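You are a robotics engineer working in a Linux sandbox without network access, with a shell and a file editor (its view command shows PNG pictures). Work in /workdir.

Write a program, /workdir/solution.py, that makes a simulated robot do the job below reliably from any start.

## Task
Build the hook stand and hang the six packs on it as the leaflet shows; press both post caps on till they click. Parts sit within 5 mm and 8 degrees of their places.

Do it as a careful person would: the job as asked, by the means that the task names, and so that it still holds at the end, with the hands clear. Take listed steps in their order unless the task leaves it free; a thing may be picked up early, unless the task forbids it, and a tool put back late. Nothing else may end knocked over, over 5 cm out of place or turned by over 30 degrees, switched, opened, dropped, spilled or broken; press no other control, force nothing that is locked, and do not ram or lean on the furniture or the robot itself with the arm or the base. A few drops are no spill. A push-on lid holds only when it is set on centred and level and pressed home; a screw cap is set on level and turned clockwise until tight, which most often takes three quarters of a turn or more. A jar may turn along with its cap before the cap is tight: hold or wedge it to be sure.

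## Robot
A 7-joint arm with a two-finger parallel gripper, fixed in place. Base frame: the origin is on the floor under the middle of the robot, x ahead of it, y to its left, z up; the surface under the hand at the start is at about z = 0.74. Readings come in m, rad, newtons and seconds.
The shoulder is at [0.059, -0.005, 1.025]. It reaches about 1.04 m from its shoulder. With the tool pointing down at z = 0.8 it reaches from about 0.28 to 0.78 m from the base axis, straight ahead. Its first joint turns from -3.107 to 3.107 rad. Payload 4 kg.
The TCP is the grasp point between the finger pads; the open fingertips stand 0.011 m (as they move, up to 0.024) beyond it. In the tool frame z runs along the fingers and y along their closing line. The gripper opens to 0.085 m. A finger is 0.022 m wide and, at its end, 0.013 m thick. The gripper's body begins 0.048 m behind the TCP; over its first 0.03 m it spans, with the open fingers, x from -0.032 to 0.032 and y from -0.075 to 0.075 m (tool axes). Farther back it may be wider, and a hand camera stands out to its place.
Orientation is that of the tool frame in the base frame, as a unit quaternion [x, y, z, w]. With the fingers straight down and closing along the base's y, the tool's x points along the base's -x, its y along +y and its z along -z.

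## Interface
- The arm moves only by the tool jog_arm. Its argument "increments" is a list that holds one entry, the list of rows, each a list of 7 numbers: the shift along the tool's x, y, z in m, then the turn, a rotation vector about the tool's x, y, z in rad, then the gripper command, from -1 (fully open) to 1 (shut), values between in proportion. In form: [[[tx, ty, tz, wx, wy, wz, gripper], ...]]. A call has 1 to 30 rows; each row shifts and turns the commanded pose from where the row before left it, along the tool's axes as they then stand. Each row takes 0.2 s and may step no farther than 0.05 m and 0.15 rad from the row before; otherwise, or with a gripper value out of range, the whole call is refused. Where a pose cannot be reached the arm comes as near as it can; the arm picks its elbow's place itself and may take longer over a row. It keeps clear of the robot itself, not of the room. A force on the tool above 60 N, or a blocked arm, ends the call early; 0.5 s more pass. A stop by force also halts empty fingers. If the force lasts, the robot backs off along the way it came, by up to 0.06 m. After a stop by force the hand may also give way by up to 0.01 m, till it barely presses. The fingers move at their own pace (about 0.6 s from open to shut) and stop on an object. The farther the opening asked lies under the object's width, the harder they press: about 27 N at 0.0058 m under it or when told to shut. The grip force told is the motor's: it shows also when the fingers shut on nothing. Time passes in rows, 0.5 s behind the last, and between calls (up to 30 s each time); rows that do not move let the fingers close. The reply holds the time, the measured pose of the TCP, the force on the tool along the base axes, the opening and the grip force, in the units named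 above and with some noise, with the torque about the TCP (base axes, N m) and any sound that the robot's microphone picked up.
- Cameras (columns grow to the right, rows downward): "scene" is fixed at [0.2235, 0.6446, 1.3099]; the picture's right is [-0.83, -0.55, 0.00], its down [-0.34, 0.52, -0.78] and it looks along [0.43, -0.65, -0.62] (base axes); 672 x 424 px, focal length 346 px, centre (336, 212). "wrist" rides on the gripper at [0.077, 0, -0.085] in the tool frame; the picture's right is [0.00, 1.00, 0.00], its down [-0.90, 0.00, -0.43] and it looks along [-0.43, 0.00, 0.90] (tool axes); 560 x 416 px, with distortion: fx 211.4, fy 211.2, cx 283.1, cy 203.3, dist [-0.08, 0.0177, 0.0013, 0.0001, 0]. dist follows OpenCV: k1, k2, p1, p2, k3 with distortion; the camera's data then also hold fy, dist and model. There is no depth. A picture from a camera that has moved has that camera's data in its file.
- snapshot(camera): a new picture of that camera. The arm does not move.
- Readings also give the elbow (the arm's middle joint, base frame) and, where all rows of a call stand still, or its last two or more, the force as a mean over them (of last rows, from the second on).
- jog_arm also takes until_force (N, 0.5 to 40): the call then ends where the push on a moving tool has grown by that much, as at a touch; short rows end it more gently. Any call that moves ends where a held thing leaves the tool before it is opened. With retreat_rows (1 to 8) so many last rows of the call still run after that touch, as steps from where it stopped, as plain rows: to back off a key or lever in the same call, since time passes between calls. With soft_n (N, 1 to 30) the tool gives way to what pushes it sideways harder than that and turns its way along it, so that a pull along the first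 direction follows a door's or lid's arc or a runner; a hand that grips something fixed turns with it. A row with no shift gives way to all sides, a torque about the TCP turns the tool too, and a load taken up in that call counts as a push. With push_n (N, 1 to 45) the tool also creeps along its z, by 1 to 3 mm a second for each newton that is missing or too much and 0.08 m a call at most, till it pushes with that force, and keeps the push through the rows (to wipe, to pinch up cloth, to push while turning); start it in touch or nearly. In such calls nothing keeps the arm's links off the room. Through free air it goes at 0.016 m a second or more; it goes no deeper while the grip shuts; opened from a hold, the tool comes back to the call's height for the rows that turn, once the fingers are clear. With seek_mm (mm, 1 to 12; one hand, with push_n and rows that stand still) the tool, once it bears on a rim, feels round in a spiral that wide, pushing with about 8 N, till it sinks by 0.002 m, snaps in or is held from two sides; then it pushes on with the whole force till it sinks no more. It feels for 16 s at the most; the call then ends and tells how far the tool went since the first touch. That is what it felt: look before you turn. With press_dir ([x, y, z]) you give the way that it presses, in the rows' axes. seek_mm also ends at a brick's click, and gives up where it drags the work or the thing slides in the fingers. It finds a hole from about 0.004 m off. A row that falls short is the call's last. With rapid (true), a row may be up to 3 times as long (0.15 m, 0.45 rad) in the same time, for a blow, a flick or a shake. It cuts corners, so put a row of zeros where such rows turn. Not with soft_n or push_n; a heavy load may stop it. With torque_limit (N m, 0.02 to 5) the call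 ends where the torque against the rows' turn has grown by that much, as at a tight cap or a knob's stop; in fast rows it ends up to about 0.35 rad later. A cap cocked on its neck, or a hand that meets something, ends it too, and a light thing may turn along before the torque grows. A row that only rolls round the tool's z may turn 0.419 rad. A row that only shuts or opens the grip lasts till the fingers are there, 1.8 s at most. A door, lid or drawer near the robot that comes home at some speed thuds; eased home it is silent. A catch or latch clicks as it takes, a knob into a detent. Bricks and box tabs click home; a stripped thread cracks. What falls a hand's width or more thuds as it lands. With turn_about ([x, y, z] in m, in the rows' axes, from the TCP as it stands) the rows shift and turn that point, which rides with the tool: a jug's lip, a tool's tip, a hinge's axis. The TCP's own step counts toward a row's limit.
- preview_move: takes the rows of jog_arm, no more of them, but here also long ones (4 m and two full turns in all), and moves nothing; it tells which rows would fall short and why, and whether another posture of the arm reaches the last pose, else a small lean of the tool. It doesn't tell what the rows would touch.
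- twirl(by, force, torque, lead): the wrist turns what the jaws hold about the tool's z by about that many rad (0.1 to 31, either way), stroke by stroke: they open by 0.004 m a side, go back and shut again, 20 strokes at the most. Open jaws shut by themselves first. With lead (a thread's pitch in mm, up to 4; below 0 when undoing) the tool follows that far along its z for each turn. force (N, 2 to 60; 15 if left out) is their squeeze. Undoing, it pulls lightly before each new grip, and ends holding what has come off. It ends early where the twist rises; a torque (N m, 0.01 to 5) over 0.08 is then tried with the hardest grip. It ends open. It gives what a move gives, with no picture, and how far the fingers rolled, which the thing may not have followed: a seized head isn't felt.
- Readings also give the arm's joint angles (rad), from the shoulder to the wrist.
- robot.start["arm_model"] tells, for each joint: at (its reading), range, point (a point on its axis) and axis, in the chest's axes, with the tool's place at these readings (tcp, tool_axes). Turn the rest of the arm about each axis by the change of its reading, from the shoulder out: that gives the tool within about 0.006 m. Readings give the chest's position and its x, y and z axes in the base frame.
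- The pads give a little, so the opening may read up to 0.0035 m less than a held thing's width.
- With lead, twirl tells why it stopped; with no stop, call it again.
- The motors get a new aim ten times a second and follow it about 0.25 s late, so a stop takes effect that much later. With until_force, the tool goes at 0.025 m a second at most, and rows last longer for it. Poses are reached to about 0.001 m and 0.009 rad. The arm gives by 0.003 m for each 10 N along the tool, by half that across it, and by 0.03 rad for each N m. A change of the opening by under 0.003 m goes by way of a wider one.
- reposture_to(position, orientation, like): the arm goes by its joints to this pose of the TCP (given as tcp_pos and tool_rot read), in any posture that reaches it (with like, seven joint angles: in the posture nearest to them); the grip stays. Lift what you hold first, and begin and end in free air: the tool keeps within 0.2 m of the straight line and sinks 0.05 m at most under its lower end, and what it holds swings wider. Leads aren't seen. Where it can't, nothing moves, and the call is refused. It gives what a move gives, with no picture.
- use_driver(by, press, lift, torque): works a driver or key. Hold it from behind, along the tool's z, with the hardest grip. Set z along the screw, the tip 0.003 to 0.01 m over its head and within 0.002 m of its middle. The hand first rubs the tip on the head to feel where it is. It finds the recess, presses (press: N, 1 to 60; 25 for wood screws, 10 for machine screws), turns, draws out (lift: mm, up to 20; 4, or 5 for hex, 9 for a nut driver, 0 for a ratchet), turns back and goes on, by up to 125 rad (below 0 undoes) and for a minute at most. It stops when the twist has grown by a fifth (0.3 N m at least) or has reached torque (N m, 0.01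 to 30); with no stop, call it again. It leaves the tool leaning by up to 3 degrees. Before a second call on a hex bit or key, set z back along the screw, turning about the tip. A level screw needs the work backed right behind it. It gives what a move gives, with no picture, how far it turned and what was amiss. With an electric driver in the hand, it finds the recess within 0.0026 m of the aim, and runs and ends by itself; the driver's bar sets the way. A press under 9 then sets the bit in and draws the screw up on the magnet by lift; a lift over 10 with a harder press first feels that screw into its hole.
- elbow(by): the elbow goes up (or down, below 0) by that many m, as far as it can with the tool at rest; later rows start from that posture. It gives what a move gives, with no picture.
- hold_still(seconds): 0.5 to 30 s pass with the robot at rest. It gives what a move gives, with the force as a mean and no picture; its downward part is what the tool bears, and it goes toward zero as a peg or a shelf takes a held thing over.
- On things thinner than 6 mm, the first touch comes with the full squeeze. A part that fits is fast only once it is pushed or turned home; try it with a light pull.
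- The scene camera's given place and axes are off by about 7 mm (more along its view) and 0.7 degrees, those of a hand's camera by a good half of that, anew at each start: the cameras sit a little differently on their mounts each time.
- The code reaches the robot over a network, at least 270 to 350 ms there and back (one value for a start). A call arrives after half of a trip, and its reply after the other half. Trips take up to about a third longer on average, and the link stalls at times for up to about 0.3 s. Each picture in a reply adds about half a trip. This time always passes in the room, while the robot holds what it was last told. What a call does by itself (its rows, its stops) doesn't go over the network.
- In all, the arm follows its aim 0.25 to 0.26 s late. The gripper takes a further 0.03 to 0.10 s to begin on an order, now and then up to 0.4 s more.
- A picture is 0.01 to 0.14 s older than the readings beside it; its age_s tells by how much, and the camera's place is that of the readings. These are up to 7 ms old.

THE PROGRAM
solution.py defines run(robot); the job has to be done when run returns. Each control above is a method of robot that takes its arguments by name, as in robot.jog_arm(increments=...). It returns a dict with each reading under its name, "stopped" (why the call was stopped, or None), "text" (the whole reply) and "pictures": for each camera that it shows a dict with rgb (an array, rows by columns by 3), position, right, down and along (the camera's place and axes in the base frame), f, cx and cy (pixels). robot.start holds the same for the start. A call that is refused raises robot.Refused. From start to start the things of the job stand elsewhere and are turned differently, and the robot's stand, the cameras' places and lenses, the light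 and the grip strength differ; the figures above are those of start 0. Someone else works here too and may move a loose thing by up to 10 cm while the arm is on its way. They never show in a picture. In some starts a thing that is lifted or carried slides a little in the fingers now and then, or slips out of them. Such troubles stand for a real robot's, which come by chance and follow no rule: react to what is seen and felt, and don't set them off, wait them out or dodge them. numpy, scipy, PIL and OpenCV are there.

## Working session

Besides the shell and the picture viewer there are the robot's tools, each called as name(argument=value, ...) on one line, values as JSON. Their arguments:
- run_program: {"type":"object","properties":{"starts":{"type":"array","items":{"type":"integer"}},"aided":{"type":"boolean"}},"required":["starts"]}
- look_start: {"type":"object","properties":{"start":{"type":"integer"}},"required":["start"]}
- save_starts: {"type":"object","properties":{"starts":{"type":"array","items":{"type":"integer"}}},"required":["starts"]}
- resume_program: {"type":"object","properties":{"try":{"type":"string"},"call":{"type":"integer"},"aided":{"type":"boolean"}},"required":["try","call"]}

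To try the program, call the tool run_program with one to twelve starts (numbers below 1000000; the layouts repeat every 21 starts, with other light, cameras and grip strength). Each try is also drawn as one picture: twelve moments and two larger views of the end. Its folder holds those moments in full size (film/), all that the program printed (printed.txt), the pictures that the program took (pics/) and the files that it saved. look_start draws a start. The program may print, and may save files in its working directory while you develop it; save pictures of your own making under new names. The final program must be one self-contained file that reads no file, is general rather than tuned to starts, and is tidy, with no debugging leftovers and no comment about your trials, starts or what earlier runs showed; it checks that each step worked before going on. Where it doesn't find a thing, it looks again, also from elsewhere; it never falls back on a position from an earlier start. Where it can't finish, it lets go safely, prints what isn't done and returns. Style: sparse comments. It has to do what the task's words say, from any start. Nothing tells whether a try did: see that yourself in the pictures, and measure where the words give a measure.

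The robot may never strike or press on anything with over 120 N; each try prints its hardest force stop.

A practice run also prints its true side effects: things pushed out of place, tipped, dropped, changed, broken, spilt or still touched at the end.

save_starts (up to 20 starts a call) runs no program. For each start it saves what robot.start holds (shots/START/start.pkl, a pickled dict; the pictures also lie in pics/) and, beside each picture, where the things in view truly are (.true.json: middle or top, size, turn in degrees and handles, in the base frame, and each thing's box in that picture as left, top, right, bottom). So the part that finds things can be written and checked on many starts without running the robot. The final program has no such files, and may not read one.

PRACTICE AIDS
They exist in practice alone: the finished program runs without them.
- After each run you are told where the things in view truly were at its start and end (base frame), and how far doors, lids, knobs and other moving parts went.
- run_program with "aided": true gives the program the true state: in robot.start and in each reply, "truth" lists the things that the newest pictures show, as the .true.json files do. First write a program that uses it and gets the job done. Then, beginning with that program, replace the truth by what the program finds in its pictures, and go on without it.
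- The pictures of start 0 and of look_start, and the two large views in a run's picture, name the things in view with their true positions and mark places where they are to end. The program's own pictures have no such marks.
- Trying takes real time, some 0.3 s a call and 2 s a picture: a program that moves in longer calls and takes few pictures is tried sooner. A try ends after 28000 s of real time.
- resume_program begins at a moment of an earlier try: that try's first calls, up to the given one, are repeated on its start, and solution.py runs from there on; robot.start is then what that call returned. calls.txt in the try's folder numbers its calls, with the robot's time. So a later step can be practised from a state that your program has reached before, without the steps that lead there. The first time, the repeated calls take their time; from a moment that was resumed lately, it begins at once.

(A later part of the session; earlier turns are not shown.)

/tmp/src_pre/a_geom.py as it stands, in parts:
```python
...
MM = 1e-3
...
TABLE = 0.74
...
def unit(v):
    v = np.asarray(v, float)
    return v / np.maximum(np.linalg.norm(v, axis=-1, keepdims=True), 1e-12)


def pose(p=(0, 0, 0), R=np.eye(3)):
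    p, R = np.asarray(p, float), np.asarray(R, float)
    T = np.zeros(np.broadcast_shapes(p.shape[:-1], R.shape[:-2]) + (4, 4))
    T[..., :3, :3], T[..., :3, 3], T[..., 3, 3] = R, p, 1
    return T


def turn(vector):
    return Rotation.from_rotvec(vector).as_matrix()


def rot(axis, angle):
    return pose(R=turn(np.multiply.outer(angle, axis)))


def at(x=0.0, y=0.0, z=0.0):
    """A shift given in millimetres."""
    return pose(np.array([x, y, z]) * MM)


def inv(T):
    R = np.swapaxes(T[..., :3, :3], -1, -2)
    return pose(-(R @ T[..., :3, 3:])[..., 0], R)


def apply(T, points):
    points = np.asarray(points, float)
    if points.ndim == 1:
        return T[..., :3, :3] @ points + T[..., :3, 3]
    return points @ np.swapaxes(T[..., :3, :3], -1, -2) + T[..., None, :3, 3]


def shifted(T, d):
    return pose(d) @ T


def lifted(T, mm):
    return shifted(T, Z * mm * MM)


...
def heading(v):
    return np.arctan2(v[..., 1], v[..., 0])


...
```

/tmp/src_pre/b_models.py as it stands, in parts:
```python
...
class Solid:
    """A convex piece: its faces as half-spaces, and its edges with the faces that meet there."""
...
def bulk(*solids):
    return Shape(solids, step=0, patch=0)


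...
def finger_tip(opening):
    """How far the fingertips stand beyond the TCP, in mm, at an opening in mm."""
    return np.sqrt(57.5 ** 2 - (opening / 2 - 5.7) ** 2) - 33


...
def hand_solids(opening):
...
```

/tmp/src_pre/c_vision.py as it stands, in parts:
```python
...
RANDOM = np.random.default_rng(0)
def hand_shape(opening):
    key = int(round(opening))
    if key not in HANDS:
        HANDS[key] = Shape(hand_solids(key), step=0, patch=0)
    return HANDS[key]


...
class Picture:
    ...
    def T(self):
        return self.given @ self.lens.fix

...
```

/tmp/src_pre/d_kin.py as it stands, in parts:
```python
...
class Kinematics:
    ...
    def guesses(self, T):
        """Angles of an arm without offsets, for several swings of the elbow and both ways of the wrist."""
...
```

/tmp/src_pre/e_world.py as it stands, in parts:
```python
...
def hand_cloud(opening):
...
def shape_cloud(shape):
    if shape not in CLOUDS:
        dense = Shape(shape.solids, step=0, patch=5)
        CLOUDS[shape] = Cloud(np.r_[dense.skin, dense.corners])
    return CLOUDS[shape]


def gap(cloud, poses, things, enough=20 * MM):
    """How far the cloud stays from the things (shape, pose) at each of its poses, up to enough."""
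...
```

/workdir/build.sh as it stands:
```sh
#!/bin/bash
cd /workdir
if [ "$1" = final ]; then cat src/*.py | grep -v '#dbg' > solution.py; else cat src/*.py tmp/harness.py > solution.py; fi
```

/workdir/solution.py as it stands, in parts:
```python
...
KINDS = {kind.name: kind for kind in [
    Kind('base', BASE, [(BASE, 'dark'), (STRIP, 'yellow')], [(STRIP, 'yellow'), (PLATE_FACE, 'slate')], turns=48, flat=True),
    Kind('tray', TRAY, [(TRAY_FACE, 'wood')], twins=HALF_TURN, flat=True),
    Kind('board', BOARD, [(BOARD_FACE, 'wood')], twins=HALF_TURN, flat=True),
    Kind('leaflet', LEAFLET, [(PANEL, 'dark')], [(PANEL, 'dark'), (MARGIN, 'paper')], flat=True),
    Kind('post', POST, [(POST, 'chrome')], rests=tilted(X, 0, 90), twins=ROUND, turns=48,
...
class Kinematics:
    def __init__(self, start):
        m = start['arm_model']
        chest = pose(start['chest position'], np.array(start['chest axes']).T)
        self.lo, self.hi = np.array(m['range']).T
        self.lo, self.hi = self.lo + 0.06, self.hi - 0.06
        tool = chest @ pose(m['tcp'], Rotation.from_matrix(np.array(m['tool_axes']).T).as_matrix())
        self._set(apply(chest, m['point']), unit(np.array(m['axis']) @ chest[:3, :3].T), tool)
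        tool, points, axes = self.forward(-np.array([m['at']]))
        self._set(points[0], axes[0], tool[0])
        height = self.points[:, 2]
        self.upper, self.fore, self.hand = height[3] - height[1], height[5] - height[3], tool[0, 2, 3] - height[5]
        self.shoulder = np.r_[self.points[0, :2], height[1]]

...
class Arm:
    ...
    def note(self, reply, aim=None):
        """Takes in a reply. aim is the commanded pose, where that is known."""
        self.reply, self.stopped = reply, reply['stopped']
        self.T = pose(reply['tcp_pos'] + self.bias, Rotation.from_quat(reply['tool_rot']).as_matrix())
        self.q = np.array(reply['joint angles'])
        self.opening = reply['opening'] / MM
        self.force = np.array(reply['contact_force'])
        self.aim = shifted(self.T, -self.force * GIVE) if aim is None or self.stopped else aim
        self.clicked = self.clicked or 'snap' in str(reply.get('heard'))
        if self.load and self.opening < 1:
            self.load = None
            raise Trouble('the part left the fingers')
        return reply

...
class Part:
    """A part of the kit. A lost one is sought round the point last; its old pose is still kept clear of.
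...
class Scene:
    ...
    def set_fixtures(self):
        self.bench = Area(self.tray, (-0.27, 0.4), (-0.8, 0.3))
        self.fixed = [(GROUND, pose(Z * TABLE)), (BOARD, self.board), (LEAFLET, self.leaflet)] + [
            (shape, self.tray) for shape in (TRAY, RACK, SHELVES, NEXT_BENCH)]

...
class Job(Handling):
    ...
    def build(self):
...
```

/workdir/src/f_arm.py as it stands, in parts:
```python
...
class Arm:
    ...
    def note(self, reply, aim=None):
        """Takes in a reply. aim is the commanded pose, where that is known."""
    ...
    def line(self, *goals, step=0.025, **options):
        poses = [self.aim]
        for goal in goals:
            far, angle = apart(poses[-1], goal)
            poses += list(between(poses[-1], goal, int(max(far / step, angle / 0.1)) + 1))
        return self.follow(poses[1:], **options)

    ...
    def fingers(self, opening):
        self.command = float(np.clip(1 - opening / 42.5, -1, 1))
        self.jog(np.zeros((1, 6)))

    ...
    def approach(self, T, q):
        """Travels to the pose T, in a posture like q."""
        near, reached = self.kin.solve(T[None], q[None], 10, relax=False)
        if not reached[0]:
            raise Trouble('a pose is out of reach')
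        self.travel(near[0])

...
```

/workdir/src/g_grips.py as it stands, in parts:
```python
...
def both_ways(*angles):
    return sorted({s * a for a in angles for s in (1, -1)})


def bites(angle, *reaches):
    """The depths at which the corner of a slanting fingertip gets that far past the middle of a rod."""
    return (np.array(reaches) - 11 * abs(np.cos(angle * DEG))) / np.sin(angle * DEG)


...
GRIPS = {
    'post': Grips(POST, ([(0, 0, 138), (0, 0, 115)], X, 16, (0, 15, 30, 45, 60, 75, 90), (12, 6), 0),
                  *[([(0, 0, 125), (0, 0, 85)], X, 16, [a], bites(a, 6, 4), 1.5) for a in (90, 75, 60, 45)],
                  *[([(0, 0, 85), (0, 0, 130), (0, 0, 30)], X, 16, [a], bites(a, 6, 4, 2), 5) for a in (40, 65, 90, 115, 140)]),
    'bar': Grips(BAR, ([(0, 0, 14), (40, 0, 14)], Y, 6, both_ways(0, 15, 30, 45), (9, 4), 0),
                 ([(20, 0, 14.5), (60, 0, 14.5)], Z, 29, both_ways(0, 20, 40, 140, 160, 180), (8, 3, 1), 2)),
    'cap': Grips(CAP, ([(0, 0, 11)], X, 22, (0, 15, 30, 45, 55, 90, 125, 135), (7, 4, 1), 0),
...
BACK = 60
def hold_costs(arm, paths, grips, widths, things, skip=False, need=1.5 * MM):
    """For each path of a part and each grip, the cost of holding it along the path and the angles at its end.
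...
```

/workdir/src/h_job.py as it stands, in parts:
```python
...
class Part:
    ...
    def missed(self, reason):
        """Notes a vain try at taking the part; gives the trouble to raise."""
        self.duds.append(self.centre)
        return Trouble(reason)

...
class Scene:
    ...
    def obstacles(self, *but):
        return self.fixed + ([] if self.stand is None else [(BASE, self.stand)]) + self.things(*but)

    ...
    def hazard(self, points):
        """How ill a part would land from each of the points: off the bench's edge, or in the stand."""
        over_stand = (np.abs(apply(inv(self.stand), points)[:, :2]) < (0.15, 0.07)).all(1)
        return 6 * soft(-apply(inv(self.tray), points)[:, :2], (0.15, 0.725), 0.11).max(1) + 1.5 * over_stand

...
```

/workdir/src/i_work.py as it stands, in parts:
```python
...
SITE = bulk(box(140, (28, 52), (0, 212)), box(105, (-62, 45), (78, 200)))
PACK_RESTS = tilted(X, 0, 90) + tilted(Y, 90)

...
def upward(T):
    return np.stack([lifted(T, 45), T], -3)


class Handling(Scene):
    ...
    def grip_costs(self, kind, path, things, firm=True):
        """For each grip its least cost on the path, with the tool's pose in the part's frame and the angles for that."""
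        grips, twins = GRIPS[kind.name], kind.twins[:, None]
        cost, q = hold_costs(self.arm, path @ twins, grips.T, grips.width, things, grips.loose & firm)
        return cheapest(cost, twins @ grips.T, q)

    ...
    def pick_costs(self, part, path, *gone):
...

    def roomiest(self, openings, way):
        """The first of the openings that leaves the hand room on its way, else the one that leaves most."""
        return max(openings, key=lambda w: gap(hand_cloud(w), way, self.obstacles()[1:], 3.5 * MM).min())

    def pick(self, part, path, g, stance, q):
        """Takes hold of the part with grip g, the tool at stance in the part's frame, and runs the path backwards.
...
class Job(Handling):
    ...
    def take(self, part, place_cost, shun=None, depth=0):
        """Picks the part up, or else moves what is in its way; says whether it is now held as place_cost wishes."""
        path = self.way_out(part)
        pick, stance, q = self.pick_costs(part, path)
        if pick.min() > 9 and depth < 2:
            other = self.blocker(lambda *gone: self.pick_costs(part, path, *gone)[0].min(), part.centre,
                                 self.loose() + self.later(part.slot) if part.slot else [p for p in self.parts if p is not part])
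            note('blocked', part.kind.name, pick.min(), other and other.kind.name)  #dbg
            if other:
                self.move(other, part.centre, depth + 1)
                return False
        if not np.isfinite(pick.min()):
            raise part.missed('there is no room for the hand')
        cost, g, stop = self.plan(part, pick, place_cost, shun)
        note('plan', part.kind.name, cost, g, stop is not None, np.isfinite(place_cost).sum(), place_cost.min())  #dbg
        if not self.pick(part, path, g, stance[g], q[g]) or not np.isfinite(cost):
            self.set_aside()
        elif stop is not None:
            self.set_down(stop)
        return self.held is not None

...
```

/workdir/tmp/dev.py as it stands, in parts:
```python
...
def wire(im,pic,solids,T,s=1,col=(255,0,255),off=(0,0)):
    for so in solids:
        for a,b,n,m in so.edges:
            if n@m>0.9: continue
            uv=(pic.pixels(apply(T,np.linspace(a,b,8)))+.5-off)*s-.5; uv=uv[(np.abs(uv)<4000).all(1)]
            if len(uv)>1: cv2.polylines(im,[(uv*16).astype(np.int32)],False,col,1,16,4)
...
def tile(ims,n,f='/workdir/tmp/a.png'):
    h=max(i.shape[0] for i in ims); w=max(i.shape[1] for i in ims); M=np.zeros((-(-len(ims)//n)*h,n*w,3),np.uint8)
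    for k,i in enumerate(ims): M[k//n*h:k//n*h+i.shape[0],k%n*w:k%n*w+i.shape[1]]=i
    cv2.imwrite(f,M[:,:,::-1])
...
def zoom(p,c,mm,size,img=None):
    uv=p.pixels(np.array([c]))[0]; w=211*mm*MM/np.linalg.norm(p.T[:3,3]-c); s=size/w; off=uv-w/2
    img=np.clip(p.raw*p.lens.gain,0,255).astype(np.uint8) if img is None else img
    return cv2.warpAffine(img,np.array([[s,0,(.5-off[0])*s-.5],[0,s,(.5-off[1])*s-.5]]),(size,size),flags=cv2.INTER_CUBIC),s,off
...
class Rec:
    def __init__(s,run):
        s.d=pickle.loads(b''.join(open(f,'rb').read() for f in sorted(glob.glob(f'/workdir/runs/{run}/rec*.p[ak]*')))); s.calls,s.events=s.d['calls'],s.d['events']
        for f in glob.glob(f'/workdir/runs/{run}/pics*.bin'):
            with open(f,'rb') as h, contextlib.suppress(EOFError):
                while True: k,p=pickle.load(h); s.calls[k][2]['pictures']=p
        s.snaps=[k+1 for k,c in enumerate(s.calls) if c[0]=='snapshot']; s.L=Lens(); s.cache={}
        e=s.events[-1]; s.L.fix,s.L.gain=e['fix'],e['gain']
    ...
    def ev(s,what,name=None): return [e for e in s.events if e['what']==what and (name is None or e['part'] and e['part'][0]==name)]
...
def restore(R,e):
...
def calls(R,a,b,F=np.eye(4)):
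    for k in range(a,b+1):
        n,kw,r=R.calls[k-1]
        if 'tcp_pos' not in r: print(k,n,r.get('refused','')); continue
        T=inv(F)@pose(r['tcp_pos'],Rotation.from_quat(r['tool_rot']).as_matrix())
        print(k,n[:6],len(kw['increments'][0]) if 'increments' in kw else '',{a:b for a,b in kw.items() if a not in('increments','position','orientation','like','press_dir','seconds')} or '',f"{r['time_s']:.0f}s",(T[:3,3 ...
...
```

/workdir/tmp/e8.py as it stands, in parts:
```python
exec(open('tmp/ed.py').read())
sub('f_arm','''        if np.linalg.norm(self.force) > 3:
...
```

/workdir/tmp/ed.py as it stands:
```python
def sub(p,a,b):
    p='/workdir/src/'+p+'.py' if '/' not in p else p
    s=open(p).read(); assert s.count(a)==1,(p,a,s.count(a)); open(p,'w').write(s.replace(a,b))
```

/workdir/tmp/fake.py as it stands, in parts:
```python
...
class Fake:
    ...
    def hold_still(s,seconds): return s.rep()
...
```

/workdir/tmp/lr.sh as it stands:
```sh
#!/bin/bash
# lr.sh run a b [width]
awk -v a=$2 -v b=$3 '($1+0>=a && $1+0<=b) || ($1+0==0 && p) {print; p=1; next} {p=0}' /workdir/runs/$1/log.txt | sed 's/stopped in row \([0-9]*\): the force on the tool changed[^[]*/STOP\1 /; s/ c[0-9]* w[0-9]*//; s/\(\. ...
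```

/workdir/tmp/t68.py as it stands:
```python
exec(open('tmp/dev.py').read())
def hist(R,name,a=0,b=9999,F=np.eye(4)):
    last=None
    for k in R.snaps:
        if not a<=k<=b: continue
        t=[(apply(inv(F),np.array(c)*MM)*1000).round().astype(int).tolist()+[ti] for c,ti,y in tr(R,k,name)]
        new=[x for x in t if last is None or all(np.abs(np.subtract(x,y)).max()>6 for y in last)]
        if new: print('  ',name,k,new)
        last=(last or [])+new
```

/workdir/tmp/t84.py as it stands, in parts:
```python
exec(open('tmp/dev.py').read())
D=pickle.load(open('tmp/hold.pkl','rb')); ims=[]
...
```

```bash
cd /workdir; export OMP_NUM_THREADS=1 OPENBLAS_NUM_THREADS=1; cat > tmp/e9.py <<'E'
exec(open('tmp/ed.py').read())
sub('g_grips','''                  *[([(0, 0, 85), (0, 0, 130), (0, 0, 30)], X, 16, [a], bites(a, 6, 4, 2), 5) for a in (40, 65, 90, 115, 140)]),''',
'''                  *[([(0, 0, z) for z in heights], X, width, [a], bites(a, 6, 4, 2), cost) for a in (40, 65, 90, 115, 140)
                    for heights, width, cost in (((85, 130, 35, 12), 16, 5), ((172,), 10, 6))]),''')
sub('g_grips','''both_ways(0, 20, 40, 140, 160, 180), (8, 3, 1), 2)),''','''both_ways(0, 20, 40, 140, 160, 180), (8, 3, 1), 2),
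                 ([(20, 0, 25), (60, 0, 25)], Y, 6, both_ways(0, 20, 40), (5,), 4)),''')
sub('i_work','''    def roomiest(self, openings, way):''','''    def shifts(self, part):
        """The level shifts that a loose part is free to make, each with what speaks against the place it leads to."""
        kind, things, found = part.kind, self.obstacles(part), []
        for way in rot(Z, np.arange(16) * np.pi / 8)[:, :3, 0]:
            steps = np.outer(range(0, 85, 5), way) * MM
            poses = shifted(lifted(part.T, 3), steps)
            room = gap(shape_cloud(kind.body), poses, things[1:], 30 * MM)
            free = np.minimum.accumulate(room) > min(room[0], 0) - 0.5 * MM
            for k in [k for k in (5, 10, 16) if free[k]]:
                centre = part.centre + steps[k]
                grip = self.grip_costs(kind, upward(shifted(part.T, steps[k])), things, False)[0] + GRIPS[kind.name].cost
                found.append((steps[k], min(grip.min(), 14) + 3 * self.hazard(centre[None])[0] - 100 * room[k]
                              + 20 * abs(np.hypot(*centre[:2]) - 0.55)))
        return found

    def pushes(self, part, shift):
        """Poses from which the shut fingertips would push the part squarely along the shift, and how far off centre."""
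        count, way, body = 1200, unit(shift), part.kind.body
        R = turn(Z * heading(part.centre)) @ turn(RANDOM.normal(size=(count, 3)) * (0.4, 0.4, 0) - Y * 0.4) @ turn(X * np.pi)
        tips = pose(R=R @ turn(np.outer(RANDOM.uniform(-np.pi, np.pi, count), Z)))
        points = RANDOM.choice(apply(part.T, shape_cloud(body).points.reshape(-1, 3)), count)
        points += RANDOM.normal(size=(count, 3)) * (6, 6, 0) * MM - np.outer(RANDOM.uniform(10, 25, count), way) * MM
        points[:, 2] -= (tips[:, 2, :3] @ FINGERTIPS.T).min(1)
        tools = pose(points) @ tips @ at(z=-finger_tip(0))
        for motion, low, high in [(np.eye(4), 4, 10), (pose(way * 16 * MM), -20, -3)]:
            room = gap(shape_cloud(body), inv(motion @ tools) @ part.T, [(hand_shape(0), np.eye(4))], 12 * MM) / MM
            tools = tools[(low < room) & (room < high)]
        before, after = (gap(shape_cloud(body), inv(shifted(tools, way * s * MM)) @ part.T, [(hand_shape(0), np.eye(4))]) for s in (0, 4))
        tools = tools[before - after > 2.7 * MM]
        return tools, np.abs(np.cross(way, apply(tools, Z * finger_tip(0) * MM) - part.centre)[:, 2]) / body.radius

    def nudge(self, part):
        """Slides a part that is hard to grip towards a better place with the shut fingertips; says whether it could."""
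        arm, things, best = self.arm, self.obstacles(part), (np.inf, None, None, None)
        for shift, drawback in sorted(self.shifts(part), key=lambda s: s[1]):
            if drawback + 2 > best[0]:
                break
            tools, aside = self.pushes(part, shift)
            shift = shift + unit(shift) * 7 * MM
            cost, q = hold_costs(arm, pose(np.outer(np.linspace(1, 0, 12), shift))[None], tools, np.zeros(len(tools)), things)
            for out in (shifted(tools, shift), shifted(tools, shift) @ at(z=-30)):
                cost[0] += np.where(gap(hand_cloud(0), out @ at(z=-30), things) > 3 * MM, 0, np.inf)
            cost = drawback + cost[0] + 4 * aside
            best = min([best, *zip(cost, tools, q[0], itertools.repeat(shift))], key=lambda b: b[0])
        cost, tool, q, shift = best
        note('nudge', part.kind.name, cost, shift)  #dbg
        if tool is None:
            return False
        part.duds.append(part.centre)
        arm.fingers(0)
        arm.approach(tool @ at(z=-BACK), q)
        if arm.line(tool, until_force=5, step=0.01):
            arm.line(shifted(tool, shift), until_force=6, step=0.004)
            part.T = shifted(part.T, arm.T[:3, 3] - tool[:3, 3] - unit(shift) * 7 * MM)
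        note('nudged', arm.stopped, (arm.T[:3, 3] - tool[:3, 3]) * 1000, arm.force)  #dbg
        clear = shifted(arm.T, -unit(shift) * 5 * MM)
        arm.line(clear, clear @ at(z=-BACK))
        return True

    def roomiest(self, openings, way):''')
sub('i_work','''PACK_RESTS = ''','''FINGERTIPS = np.array([(x, y, z) for x in (-11, 11) for y, z in ((-13, -5), (-8, 0), (8, 0), (13, -5))]) * MM
PACK_RESTS = ''')
sub('i_work','''        if not np.isfinite(pick.min()):
            raise part.missed('there is no room for the hand')
''','''        if not part.slot and (not np.isfinite(pick.min()) or len(part.duds) % 3 == 2) and self.nudge(part):
            return False
        if not np.isfinite(pick.min()):
            raise part.missed('there is no room for the hand')
''')
E
python3 tmp/e9.py; sed -n 8,50p src/a_geom.py; cat > tmp/t96.py <<'E'
exec(open('tmp/t68.py').read())
class Done(Exception): pass
def dry(j,part):
    out={}
    def note_(*a,**k):
        if a[0]=='nudge': out['cost'],out['shift']=a[2],a[3]
    globals()['note']=note_
    j.arm.fingers=lambda w:None
    def ap(T,q): out['tool']=T@at(z=BACK); raise Done
    j.arm.approach=ap
    try: j.nudge(part)
    except Done: pass
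    return out
if __name__=='__main__':
  ims=[]
  for a in sys.argv[1:]:
    run,c=a.split(':'); R=Rec(run); e=[e for e in R.ev('inspect') if e['call']<=int(c)][-1]; j=restore(R,e); part=j.parts[e['part'][2]]; part.T=e['part'][1]; part.last=None
    t0=time.time(); pk=j.pick_costs(part,upward(part.T))[0].min(); t1=time.time(); o=dry(j,part)
    print(a,'pick',pk,round(t1-t0),'s nudge',round(time.time()-t1),'s',o['cost'],o['shift'] is not None and (j.tray[:3,:3].T@o['shift']*1000).round(),'tool' in o and (j.tray[:3,:3].T@o['tool'][:3,2]).round(2))
    if 'tool' in o:
      for p in R.before(e['call'],2):
        im,s,off=zoom(p,part.centre,300,400); wire(im,p,part.kind.body.solids[:8],shifted(part.T,o['shift']),s,off=off); H=hand_shape(0).solids; wire(im,p,[H[0],H[5]],o['tool'],s,(0,255,255),off); ims.append(im)
  tile(ims,4)
E
python3 tmp/t96.py 019_start152:378 019_start153:375 019_start148:110 019_start155:349
```

```text
from scipy import ndimage
from scipy.sparse import csgraph
from scipy.spatial import ConvexHull
from scipy.spatial.transform import Rotation

MM = 1e-3
DEG = np.pi / 180
X, Y, Z = np.eye(3)
TABLE = 0.74


# ---------------------------------------------------------------- poses

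def unit(v):
    v = np.asarray(v, float)
    return v / np.maximum(np.linalg.norm(v, axis=-1, keepdims=True), 1e-12)


def pose(p=(0, 0, 0), R=np.eye(3)):
    p, R = np.asarray(p, float), np.asarray(R, float)
    T = np.zeros(np.broadcast_shapes(p.shape[:-1], R.shape[:-2]) + (4, 4))
    T[..., :3, :3], T[..., :3, 3], T[..., 3, 3] = R, p, 1
    return T


def turn(vector):
    return Rotation.from_rotvec(vector).as_matrix()


def rot(axis, angle):
    return pose(R=turn(np.multiply.outer(angle, axis)))


def at(x=0.0, y=0.0, z=0.0):
    """A shift given in millimetres."""
    return pose(np.array([x, y, z]) * MM)


def inv(T):
    R = np.swapaxes(T[..., :3, :3], -1, -2)
    return pose(-(R @ T[..., :3, 3:])[..., 0], R)


019_start152:378 pick inf 0 s nudge 1 s inf False False
019_start153:375 pick inf 0 s nudge 8 s inf False False
019_start148:110 pick inf 4 s nudge 25 s inf False False
019_start155:349 pick 0.5367507960812581 0 s nudge 13 s 4.449283691965749 [ 23. -23.  -0.] [-0.11 -0.58 -0.81]
```

```bash
cd /workdir; export OMP_NUM_THREADS=1 OPENBLAS_NUM_THREADS=1; cat > tmp/t97.py <<'E'
exec(open('tmp/t68.py').read())
for a in sys.argv[1:]:
    run,c,name=a.split(':'); R=Rec(run); e=[e for e in R.ev('inspect',name) if e['call']<=int(c)][-1]; j=restore(R,e); part=j.parts[e['part'][2]]; part.T=e['part'][1]; part.last=None
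    things=j.obstacles(part); S=sorted(j.shifts(part),key=lambda s:s[1]); print(a,len(S),'pick',j.pick_costs(part,upward(part.T))[0].min())
    for s,d in S[:8]:
        tools,aside=j.pushes(part,s); g=gap(hand_cloud(0),tools,things); g8=gap(hand_cloud(8),tools,things)
        far=np.linalg.norm(tools[:,:3,3]-j.arm.kin.hand*tools[:,:3,2]-j.arm.kin.shoulder,axis=1)-(j.arm.kin.upper+j.arm.kin.fore)
        print('  ',(j.tray[:3,:3].T@s*1000).round(),round(d,1),len(tools),'room',(g>1.5*MM).sum(),(g8>1.5*MM).sum(),'reach',(far<0).sum(),'both',((g>1.5*MM)&(far<0)).sum())
E
python3 tmp/t97.py 019_start152:378:hook 019_start153:375:hook 019_start148:110:post 019_start155:349:post
```

```text
019_start152:378:hook 4 pick inf
   [-46. -19.   0.] 20.5 11 room 0 0 reach 1 both 0
   [-23. -10.   0.] 20.7 10 room 1 1 reach 1 both 0
   [-18. -18.  -0.] 20.8 10 room 1 1 reach 1 both 0
   [-25.   0.   0.] 21.0 7 room 1 1 reach 1 both 0
019_start153:375:hook 29 pick inf
   [  0. -50.  -0.] 8.1 23 room 10 10 reach 4 both 1
   [ 31. -74.  -0.] 8.6 22 room 6 7 reach 6 both 0
   [ 36. -35.  -0.] 8.9 14 room 0 0 reach 7 both 0
   [ 57. -56.  -0.] 9.1 17 room 5 5 reach 7 both 0
   [ 46. -19.  -0.] 9.3 19 room 2 1 reach 9 both 0
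   [50.  0. -0.] 9.8 35 room 0 0 reach 22 both 0
   [25.  0. -0.] 9.8 42 room 1 1 reach 24 both 0
   [23. -9. -0.] 9.9 27 room 1 1 reach 18 both 0
019_start148:110:post 14 pick inf
   [-46. -19.  -0.] 7.7 15 room 0 0 reach 15 both 0
   [-74. -31.  -0.] 8.6 6 room 0 0 reach 6 both 0
   [ 74. -31.  -0.] 8.8 0 room 0 0 reach 0 both 0
   [-35. -35.  -0.] 9.4 10 room 0 0 reach 10 both 0
   [ 46. -19.  -0.] 14.3 4 room 0 0 reach 4 both 0
   [ 35. -35.  -0.] 14.4 8 room 0 0 reach 8 both 0
   [ 23. -10.  -0.] 14.8 7 room 0 0 reach 7 both 0
   [ 18. -18.  -0.] 14.8 6 room 0 0 reach 6 both 0
019_start155:349:post 16 pick inf
   [80. -0. -0.] 6.2 6 room 1 1 reach 6 both 1
   [-74. -31.  -0.] 6.8 11 room 1 1 reach 11 both 1
   [50. -0. -0.] 7.3 2 room 1 1 reach 2 both 1
   [ 23. -10.  -0.] 9.3 7 room 2 1 reach 7 both 2
   [-50.   0.   0.] 9.9 10 room 1 1 reach 10 both 1
   [-10. -23.  -0.] 10.6 25 room 1 1 reach 25 both 1
   [-80.   0.   0.] 10.6 5 room 0 0 reach 5 both 0
   [ -0. -25.  -0.] 10.9 34 room 3 2 reach 34 both 3
```

```bash
cd /workdir; export OMP_NUM_THREADS=1 OPENBLAS_NUM_THREADS=1; cat > tmp/e10.py <<'E'
exec(open('tmp/ed.py').read())
p='/workdir/src/i_work.py'; s=open(p).read()
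a=s.index('    def shifts(self, part):'); b=s.index('    def roomiest(')
s=s[:a]+'''    def pushes(self, part, way):
        """Poses of the shut hand, just short of a part, from which it would push that squarely along the way."""
        def room(ahead=0):
            return gap(cloud, inv(shifted(tools, way * ahead * MM)) @ part.T, [(FINGERS, np.eye(4))], 15 * MM) / MM

        count, cloud = 3000, shape_cloud(part.kind.body)
        leans = RANDOM.normal(size=(count, 3)) * (0.4, 0.3, 0) - Y * np.clip(2.5 * np.hypot(*part.centre[:2]) - 1.3, 0, 1)
        tips = rot(Z, heading(part.centre)) @ pose(R=turn(leans)) @ rot(X, np.pi) @ rot(Z, RANDOM.uniform(-np.pi, np.pi, count))
        points = RANDOM.choice(apply(part.T, cloud.points.reshape(-1, 3)), count) + RANDOM.normal(size=(count, 3)) * 5 * MM
        tools = pose(points - way * 30 * MM) @ tips @ at(z=-finger_tip(0))
        tools = shifted(tools, np.outer(points[:, 2] - apply(tools, FINGERS.corners)[..., 2].min(1), Z))
        tools = tools[self.arm.kin.guesses(tools)[1] & (points[:, 2] > TABLE + 2 * MM)]
        for _ in range(4):
            tools = shifted(tools, np.outer(room() - 6, way) * MM)
        tools = tools[room(11) < -2]
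        for back in (0, 20, 40):
            tools = tools[gap(hand_cloud(0), tools @ at(z=-back), [(part.kind.body, part.T)], 5 * MM) > 4 * MM]
        return tools

    def nudges(self, part):
        """Ways to slide a loose part, as cost, tool pose, angles and shift."""
        kind, things = part.kind, self.obstacles(part)
        for way in rot(Z, np.arange(16) * np.pi / 8)[:, :3, 0]:
            steps = np.outer(range(0, 90, 5), way) * MM
            room = gap(shape_cloud(kind.body), shifted(lifted(part.T, 3), steps), things[1:], 30 * MM)
            ends = [k for k in (4, 9, 16) if room[:k + 1].min() > min(room[0], 0) - 1 * MM]
            tools = self.pushes(part, way) if ends else ()
            for k in ends if len(tools) else ():
                cost, q = (row[0] for row in hold_costs(self.arm, pose(steps[k + 1::-1])[None], tools, np.zeros(len(tools)), things))
                cost += 4 * np.abs(np.cross(way, tools[:, :3, 3] + tools[:, :3, 2] * 20 * MM - part.centre)[:, 2]) / kind.body.radius
                for back in (25, BACK):
                    cost[gap(hand_cloud(0), shifted(tools @ at(z=-back), steps[k]), things, 3 * MM) < 2 * MM] = np.inf
                best, centre = cost.argmin(), part.centre + steps[k]
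                if np.isfinite(cost[best]):
                    grip = self.grip_costs(kind, upward(shifted(part.T, steps[k])), things, False)[0] + GRIPS[kind.name].cost
                    place = 3 * self.hazard(centre[None])[0] - 100 * room[k] + 30 * abs(np.hypot(*centre[:2]) - 0.55)
                    yield cost[best] + min(grip.min(), 14) + place, tools[best], q[best], steps[k]

    def nudge(self, part):
        """Slides a part that is hard to grip to a better place with the shut fingertips; says whether it could."""
        arm, best = self.arm, min(self.nudges(part), key=lambda option: option[0], default=None)
        note('nudge', part.kind.name, best and best[0], best and best[3])  #dbg
        if not best:
            return False
        _, tool, q, shift = best
        play = unit(shift) * 6 * MM
        part.duds.append(part.centre)
        arm.fingers(0)
        arm.approach(tool @ at(z=-BACK), q)
        if arm.line(tool, until_force=5, step=0.01):
            arm.line(shifted(tool, play + shift), until_force=6, step=0.004)
            part.T = shifted(part.T, (arm.T[:3, 3] - tool[:3, 3] - play) * (1, 1, 0))
            note('nudged', bool(arm.stopped), (arm.T[:3, 3] - tool[:3, 3]) * 1000, arm.force)  #dbg
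            arm.line(shifted(arm.T, -play))
        arm.line(arm.T @ at(z=-BACK))
        return True

'''+s[b:]
s=s.replace('''FINGERTIPS = np.array([(x, y, z) for x in (-11, 11) for y, z in ((-13, -5), (-8, 0), (8, 0), (13, -5))]) * MM
''','''FINGERS = bulk(Solid(np.concatenate([solid.corners for solid in hand_solids(0)[:6:5]]) / MM))
''')
open(p,'w').write(s)
E
python3 tmp/e10.py; sed -i "s/run,c=a.split(':'); R=Rec(run); e=\[e for e in R.ev('inspect')/run,c,name=a.split(':'); R=Rec(run); e=[e for e in R.ev('inspect',name)/" tmp/t96.py; python3 tmp/t96.py 019_start152:378:hook 019_start153:375:hook 019_start148:110:post 019_start155:349:post
```

```text
019_start152:378:hook pick inf 0 s nudge 2 s 32.231054444587 [ -0. -20.  -0.] [ 0.51  0.55 -0.67]
019_start153:375:hook pick inf 0 s nudge 8 s 14.305725186984827 [ 31. -74.  -0.] [ 0.12  0.53 -0.84]
019_start148:110:post pick inf 4 s nudge 6 s 18.343145741045454 [-20.   0.   0.] [ 0.09 -0.06 -0.99]
019_start155:349:post pick inf 4 s nudge 27 s 10.95866506816547 [45. -0. -0.] [-0.05  0.69 -0.72]
```

View /workdir/tmp/a.png

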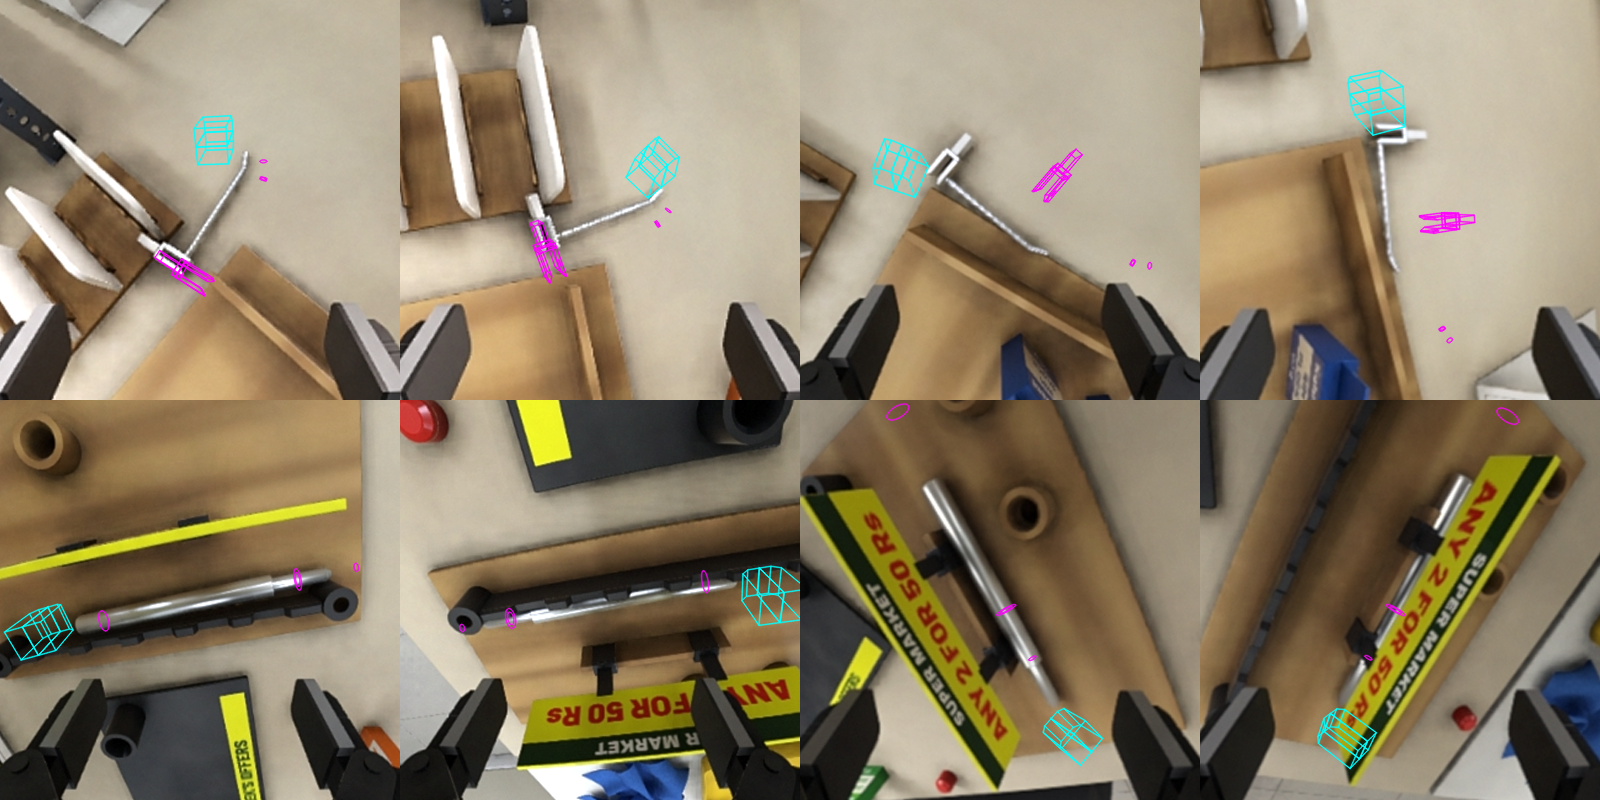

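```bash
cd /workdir; export OMP_NUM_THREADS=1 OPENBLAS_NUM_THREADS=1; cat > tmp/mkresume.py <<'E'
# mkresume.py slots run:call ...  -> solution.py that restores the state at that call and fills that many more slots
exec(open('tmp/dev.py').read())
import base64,zlib,subprocess
states=[]
for a in sys.argv[2:]:
    run,c=a.split(':'); R=Rec(run); e=[e for e in R.events if e['call']<=int(c)][-1]
    st={k:v for k,v in R.d['start'].items() if k in('arm_model','chest position','chest axes')}
    r=[x[2] for x in R.calls[:e['call']] if 'joint angles' in x[2]][-1]
    states.append(dict(e={k:v for k,v in e.items() if k!='part'},start=st,q=r['joint angles'],reply={k:v for k,v in r.items() if k not in('pictures','truth')}))
    lines=open(f'runs/{run}/calls.txt').read().split('\n'); print(run,e['call'],e['what'],R.calls[e['call']-1][0],r['time_s'],'|',[l[:60] for l in lines if l.split()[:1] in ([str(e['call'])],[str(e['call'])+':'],[str(e['call'])+'.'])])
subprocess.run(['./build.sh'])
open('solution.py','a').write(f'''
import base64,zlib
_WANT=set()
_STATES=pickle.loads(zlib.decompress(base64.b64decode({base64.b64encode(zlib.compress(pickle.dumps(states)))!r})))
class _Enough(BaseException): pass
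def _run(robot):
    now=robot.hold_still(seconds=0.5)
    s=min(_STATES,key=lambda s:np.abs(np.subtract(s['q'],now['joint angles'])).sum()); e=s['e']
    robot.start={{**now,**s['start']}}
    j=Job(robot); j.arm.lens.fix,j.arm.lens.gain=e['fix'],e['gain']
    j.top,j.stand,j.tray,j.board,j.leaflet=e['top'],e['stand'],e['tray'],e['board'],e['leaflet']; j.set_fixtures()
    j.arm.command=float(np.clip(1-j.arm.opening/42.5,-1,1))
    for name,T,k,h,last in e['parts']:
        p=Part(KINDS[name],T,last=last); j.parts.append(p); p.doubts=0
        if k is not None: p.slot=j.slots[k]; p.slot.part=p; p.slot.done=True
        if h and e['load'] is not None: j.held=p; j.arm.load=(p.kind.body,e['load']); j.arm.command=1.0; j.grip=0
        elif h: p.T,p.last=None,j.arm.T[:3,3]
    goal=sum(s.done for s in j.slots)+{sys.argv[1]}; adv=j.advance
    def advance():
        if sum(s.done for s in j.slots)>=goal or time.time()-_T0>{float(os.environ.get('MIN',7))}*60: raise _Enough
        adv()
    j.advance=advance
    try: j.build()
    except _Enough: print('done',sum(s.done for s in j.slots),'of',goal)
    except Trouble as t: print('Stopped',t)
''')
E
head -3 runs/019_start152/calls.txt | cut -c1-150; python3 tmp/mkresume.py 1 019_start152:378 019_start153:375 019_start148:89 019_start155:349
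```

```text
1 1.3 s jog_arm
2 5.7 s reposture_to
3 7.0 s hold_still
019_start152 378 TROUBLE snapshot 848.2 | ['378 846.9 s reposture_to']
019_start153 375 TROUBLE snapshot 823.1 | ['375 823.5 s snapshot']
019_start148 89 --- snapshot 236.7 | ['89 235.4 s reposture_to']
019_start155 349 TROUBLE snapshot 842.1 | ['349 840.8 s reposture_to']
```

```bash
cd /workdir; grep -h -E "^38[01] " runs/019_start152/calls.txt; grep -h -E "^9[12] " runs/019_start148/calls.txt; grep -h -E "^35[12] " runs/019_start155/calls.txt
```

```text
380 848.6 s snapshot
381 850.5 s hold_still
91 237.1 s snapshot
92 245.3 s reposture_to
351 842.4 s snapshot
352 851.2 s hold_still
```

resume_program(try="019_start148", call=91, aided=true)

```text
start 148: the program ran to its end; ended at 416 s after 63 calls; force stops 0; side effects: none; picture: runs/020_start148/film.png
truly, at the start (base frame, m): hook stand base middle [0.52, 0.111, 0.763], turned -93.0 degrees; notched bar middle [0.494, -0.103, 0.763], turned -3.0 degrees; stand post middle [0.526, -0.237, 0.845], turned -93.0 degrees; stand post middle [0.606, -0.242, 0.845], turned -93.0 degrees; display hook middle [0.271, 0.396, 0.746], turned -99.0 degrees; rim block pack middle [0.452, 0.296, 0.789], turned 180.0 degrees; rim block pack middle [0.461, 0.47, 0.797], turned 96.0 degrees; display hook middle [0.631, 0.268, 0.761], turned -176.0 degrees; drain powder pack middle [0.33, 0.086, 0.789], turned -111.0 degrees; drain powder pack middle [0.333, 0.195, 0.789], turned 154.0 degrees; display hook middle [0.635, 0.554, 0.761], turned 110.0 degrees; camphor tablet pack middle [0.419, 0.576, 0.789], turned -24.0 degrees; camphor tablet pack middle [0.306, 0.556, 0.789], turned 80.0 degrees; header sign middle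 [0.49, -0.168, 0.801], turned -3.0 degrees; post cap middle [0.39, 0.019, 0.75], turned 179.0 degrees; post cap middle [0.347, -0.32, 0.75], turned 168.0 degrees
truly, at the end (base frame, m): hook stand base middle [0.52, 0.111, 0.763], turned -93.0 degrees; notched bar middle [0.726, -0.152, 0.755], turned -60.0 degrees; stand post middle [0.566, -0.313, 0.837], turned -53.0 degrees; stand post middle [0.606, -0.243, 0.845], turned -93.0 degrees; display hook middle [0.271, 0.396, 0.746], turned -99.0 degrees; rim block pack middle [0.452, 0.296, 0.789], turned 180.0 degrees; rim block pack middle [0.461, 0.47, 0.797], turned 96.0 degrees; display hook middle [0.631, 0.268, 0.761], turned -176.0 degrees; drain powder pack middle [0.33, 0.086, 0.789], turned -111.0 degrees; drain powder pack middle [0.333, 0.195, 0.789], turned 154.0 degrees; display hook middle [0.635, 0.554, 0.761], turned 110.0 degrees; camphor tablet pack middle [0.419, 0.576, 0.789], turned -24.0 degrees; camphor tablet pack middle [0.306, 0.556, 0.789], turned 80.0 degrees; header sign middle [0.489, -0.171, 0.801], turned -3.0 degrees; post cap middle [0.39, 0.019, 0.75], turned 179.0 degrees; post cap middle [0.347, -0.32, 0.75], turned 168.0 degrees
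done 0 of 1
```

resume_program(try="019_start153", call=375, aided=true)

```text
start 153: the program ran to its end; ended at 821 s after 1 calls; force stops 0; side effects: none; picture: runs/021_start153/film.png
truly, at the start (base frame, m): hook stand base middle [0.377, 0.461, 0.763], turned -46.0 degrees; notched bar middle [0.481, 0.276, 0.763], turned 45.0 degrees; stand post middle [0.602, 0.211, 0.845], turned -45.0 degrees; stand post middle [0.659, 0.267, 0.845], turned -45.0 degrees; display hook middle [0.101, 0.739, 0.766], turned 91.0 degrees; rim block pack middle [0.235, 0.617, 0.797], turned -101.0 degrees; rim block pack middle [0.192, 0.685, 0.797], turned -68.0 degrees; display hook middle [0.202, 0.816, 0.75], turned -56.0 degrees; drain powder pack middle [0.271, 0.29, 0.789], turned 129.0 degrees; drain powder pack middle [0.261, 0.391, 0.789], turned 88.0 degrees; display hook middle [0.54, 0.461, 0.758], turned 57.0 degrees; camphor tablet pack middle [0.163, 0.363, 0.789], turned 53.0 degrees; camphor tablet pack middle [0.12, 0.433, 0.789], turned 14.0 degrees; header sign middle [0.527, 0.23, 0.801], turned 45.0 degrees; post cap middle [0.626, 0.109, 0.75], turned -13.0 degrees; post cap middle [0.46, 0.021, 0.75], turned -128.0 degrees
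truly, at the end (base frame, m): hook stand base middle [0.377, 0.461, 0.763], turned -46.0 degrees; notched bar middle [0.405, 0.488, 0.912], turned 134.0 degrees; stand post middle [0.495, 0.397, 0.845], turned -12.0 degrees; stand post middle [0.317, 0.58, 0.845], turned 31.0 degrees; display hook middle [0.316, 0.512, 0.918], turned -46.0 degrees; rim block pack middle [0.235, 0.617, 0.797], turned -101.0 degrees; rim block pack middle [0.192, 0.685, 0.797], turned -68.0 degrees; display hook middle [0.202, 0.816, 0.75], turned -56.0 degrees; drain powder pack middle [0.271, 0.29, 0.789], turned 129.0 degrees; drain powder pack middle [0.261, 0.391, 0.789], turned 88.0 degrees; display hook middle [0.371, 0.455, 0.918], turned -46.0 degrees; camphor tablet pack middle [0.163, 0.363, 0.789], turned 53.0 degrees; camphor tablet pack middle [0.12, 0.433, 0.789], turned 14.0 degrees; header sign middle [0.527, 0.23, 0.801], turned 45.0 degrees; post cap middle [0.317, 0.58, 0.941], turned 49.0 degrees; post cap middle [0.495, 0.396, 0.941], turned -122.0 degrees
done 7 of 8
```

```bash
cd /workdir; tmp/lr.sh 020_start148 0 200 150 | grep -v "site\|review\|neighbour"; sed -i 's/^def _run(robot):$/def _run(robot):\n    global _T0; _T0=time.time()/' tmp/mkresume.py; tail -1 runs/020_start148/log.txt
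```

```text
1 238s --- a post 
8 260s inspect post 0.40 0.53 True  <err -1.1,1.5,0.1 t90/90>
8 260s blocked post 10.96 bar 
15 302s inspect bar 0.83 0.83 True  <err -1.0,0.9,-0.1 t0/0>
15 302s move bar False 
15 302s plan bar 7.43 184 True 200 0.00 
20 314s pick bar 184 0.60 [0.2 1.0] [0.0 0.0 0.0 -0.1 0.0 -0.5]  <err -1.1,0.9,-0.0 t0/0>
23 320s grip None 6 6.20 35.80 [0.2 0.7 2.9] [-0.1 0.4 -0.1 0.0 0.0 1.6] 
28 330s in hand 0.94 0.96 [0.0 0.1 0.0 -0.9 -1.4 1.1]  <err -0.5,0.8,-0.3 t0/0>
30 335s set down STOP8 [-0.1 -0.6 -0.4 -0.1 0.3 1.6] 
33 340s --- a post 
42 362s inspect post 0.51 0.51 True  <err -0.5,-0.1,-0.0 t90/90>
42 362s plan post 11.62 145 True 76 0.11 
48 381s pick post 145 0.72 [0.6 7.7] [-0.9 -0.2 0.3 -1.7 5.0 2.6]  <err -0.7,0.3,-0.1 t90/90>
52 388s grip None 16 15.40 35.40 [-0.4 -0.4 -0.2] [-0.0 0.0 0.3 2.2 0.7 2.2] 
58 406s in hand 0.86 0.88 [-0.0 0.1 0.1 -0.7 -4.2 1.3]  <err -0.7,1.5,-1.1 t0/0>
60 412s set down STOP9 [0.7 1.1 -2.2 4.8 -1.5 0.7] 
63 416s end MB 205 
63 416s c50 w8 end MB 205 
```

```bash
cd /workdir; export OMP_NUM_THREADS=1 OPENBLAS_NUM_THREADS=1; grep -n "_T0" tmp/mkresume.py | cut -c1-80; MIN=4 python3 tmp/mkresume.py 1 019_start152:378 019_start153:375 019_start148:89 019_start155:349 >/dev/null
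```

```text
18:    global _T0; _T0=time.time()
32:        if sum(s.done for s in j.slots)>=goal or time.time()-_T0>{float(os.en
```

resume_program(try="019_start153", call=375, aided=true)

```text
start 153: the program ran to its end; ended at 1029 s after 90 calls; force stops 0; side effects: none; picture: runs/022_start153/film.png
truly, at the start (base frame, m): hook stand base middle [0.377, 0.461, 0.763], turned -46.0 degrees; notched bar middle [0.481, 0.276, 0.763], turned 45.0 degrees; stand post middle [0.602, 0.211, 0.845], turned -45.0 degrees; stand post middle [0.659, 0.267, 0.845], turned -45.0 degrees; display hook middle [0.101, 0.739, 0.766], turned 91.0 degrees; rim block pack middle [0.235, 0.617, 0.797], turned -101.0 degrees; rim block pack middle [0.192, 0.685, 0.797], turned -68.0 degrees; display hook middle [0.202, 0.816, 0.75], turned -56.0 degrees; drain powder pack middle [0.271, 0.29, 0.789], turned 129.0 degrees; drain powder pack middle [0.261, 0.391, 0.789], turned 88.0 degrees; display hook middle [0.54, 0.461, 0.758], turned 57.0 degrees; camphor tablet pack middle [0.163, 0.363, 0.789], turned 53.0 degrees; camphor tablet pack middle [0.12, 0.433, 0.789], turned 14.0 degrees; header sign middle [0.527, 0.23, 0.801], turned 45.0 degrees; post cap middle [0.626, 0.109, 0.75], turned -13.0 degrees; post cap middle [0.46, 0.021, 0.75], turned -128.0 degrees
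truly, at the end (base frame, m): hook stand base middle [0.377, 0.461, 0.763], turned -46.0 degrees; notched bar middle [0.405, 0.488, 0.912], turned 134.0 degrees; stand post middle [0.495, 0.397, 0.845], turned -12.0 degrees; stand post middle [0.317, 0.58, 0.845], turned 31.0 degrees; display hook middle [0.316, 0.512, 0.918], turned -46.0 degrees; rim block pack middle [0.235, 0.617, 0.797], turned -101.0 degrees; rim block pack middle [0.192, 0.685, 0.797], turned -68.0 degrees; display hook middle [0.343, 0.248, 0.758], turned 120.0 degrees; drain powder pack middle [0.271, 0.29, 0.789], turned 129.0 degrees; drain powder pack middle [0.261, 0.391, 0.789], turned 88.0 degrees; display hook middle [0.371, 0.455, 0.918], turned -46.0 degrees; camphor tablet pack middle [0.163, 0.363, 0.789], turned 53.0 degrees; camphor tablet pack middle [0.12, 0.433, 0.789], turned 14.0 degrees; header sign middle [0.527, 0.23, 0.801], turned 45.0 degrees; post cap middle [0.317, 0.58, 0.941], turned 49.0 degrees; post cap middle [0.495, 0.396, 0.941], turned -122.0 degrees
done 7 of 8
```

```bash
cd /workdir; tmp/lr.sh 022_start153 0 200 150 | grep -v "site\|review\|neighbour"
```

```text
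1 821s --- a hook 
8 832s inspect hook 0.53 0.55 True  <err -0.4,1.1,0.7 t90/90>
8 832s blocked hook inf None 
8 832s nudge hook 15.15 [0.0 -0.0 0.0] 
13 860s nudged False [79.3 -32.0 0.4] [0.6 0.7 -0.6] 
15 862s --- a hook 
23 879s inspect hook 0.00 0.00 True  <err 18.2,9.3,4.5 t90/90>
31 897s candidate hook 0.62 [0.2 0.8 0.7]  <err -0.2,-0.0,4.2 t83/90>
39 916s inspect hook 0.58 0.49 0.50 0.51 True  <err -0.8,-0.3,1.5 t90/90>
39 916s plan hook 14.78 70 True 47 1.01 
44 928s pick hook 70 0.55 [0.9 24.0] [-0.2 0.2 1.2 -9.8 5.0 28.1]  <err 0.1,1.1,0.3 t90/90>
48 935s grip None 12.80 14.00 26.10 [0.2 0.0 1.0] [-0.4 0.1 -0.3 2.1 -1.3 -3.3] 
54 955s in hand 0.49 0.55 [-1.5 0.1 -0.2 -0.2 -4.6 -1.1]  <err -2.6,2.3,-3.0 t90/107>
56 960s set down STOP6 [-3.1 1.0 -0.9 3.6 2.1 -3.3] 
59 965s --- a hook 
68 984s inspect hook 0.56 0.55 True  <err 2.2,-0.4,1.6 t88/90>
68 984s plan hook 6.76 63 True 47 1.01 
73 993s pick hook 63 0.75 [0.5 17.9] [0.6 -0.0 1.7 16.3 47.8 -8.1]  <err 1.6,0.3,0.4 t91/90>
78 1002s grip None 12.80 12.60 25.90 [0.6 0.4 -0.3] [-0.4 -0.3 -0.5 -1.8 2.5 1.3] 
85 1019s in hand 0.67 0.70 [0.0 0.2 0.0 -1.1 2.0 -0.4]  <err -0.2,1.1,-0.7 t4/4>
87 1024s set down STOP10 [-0.6 -0.0 -1.4 0.0 3.0 -2.2] 
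90 1029s end MB 211 
```

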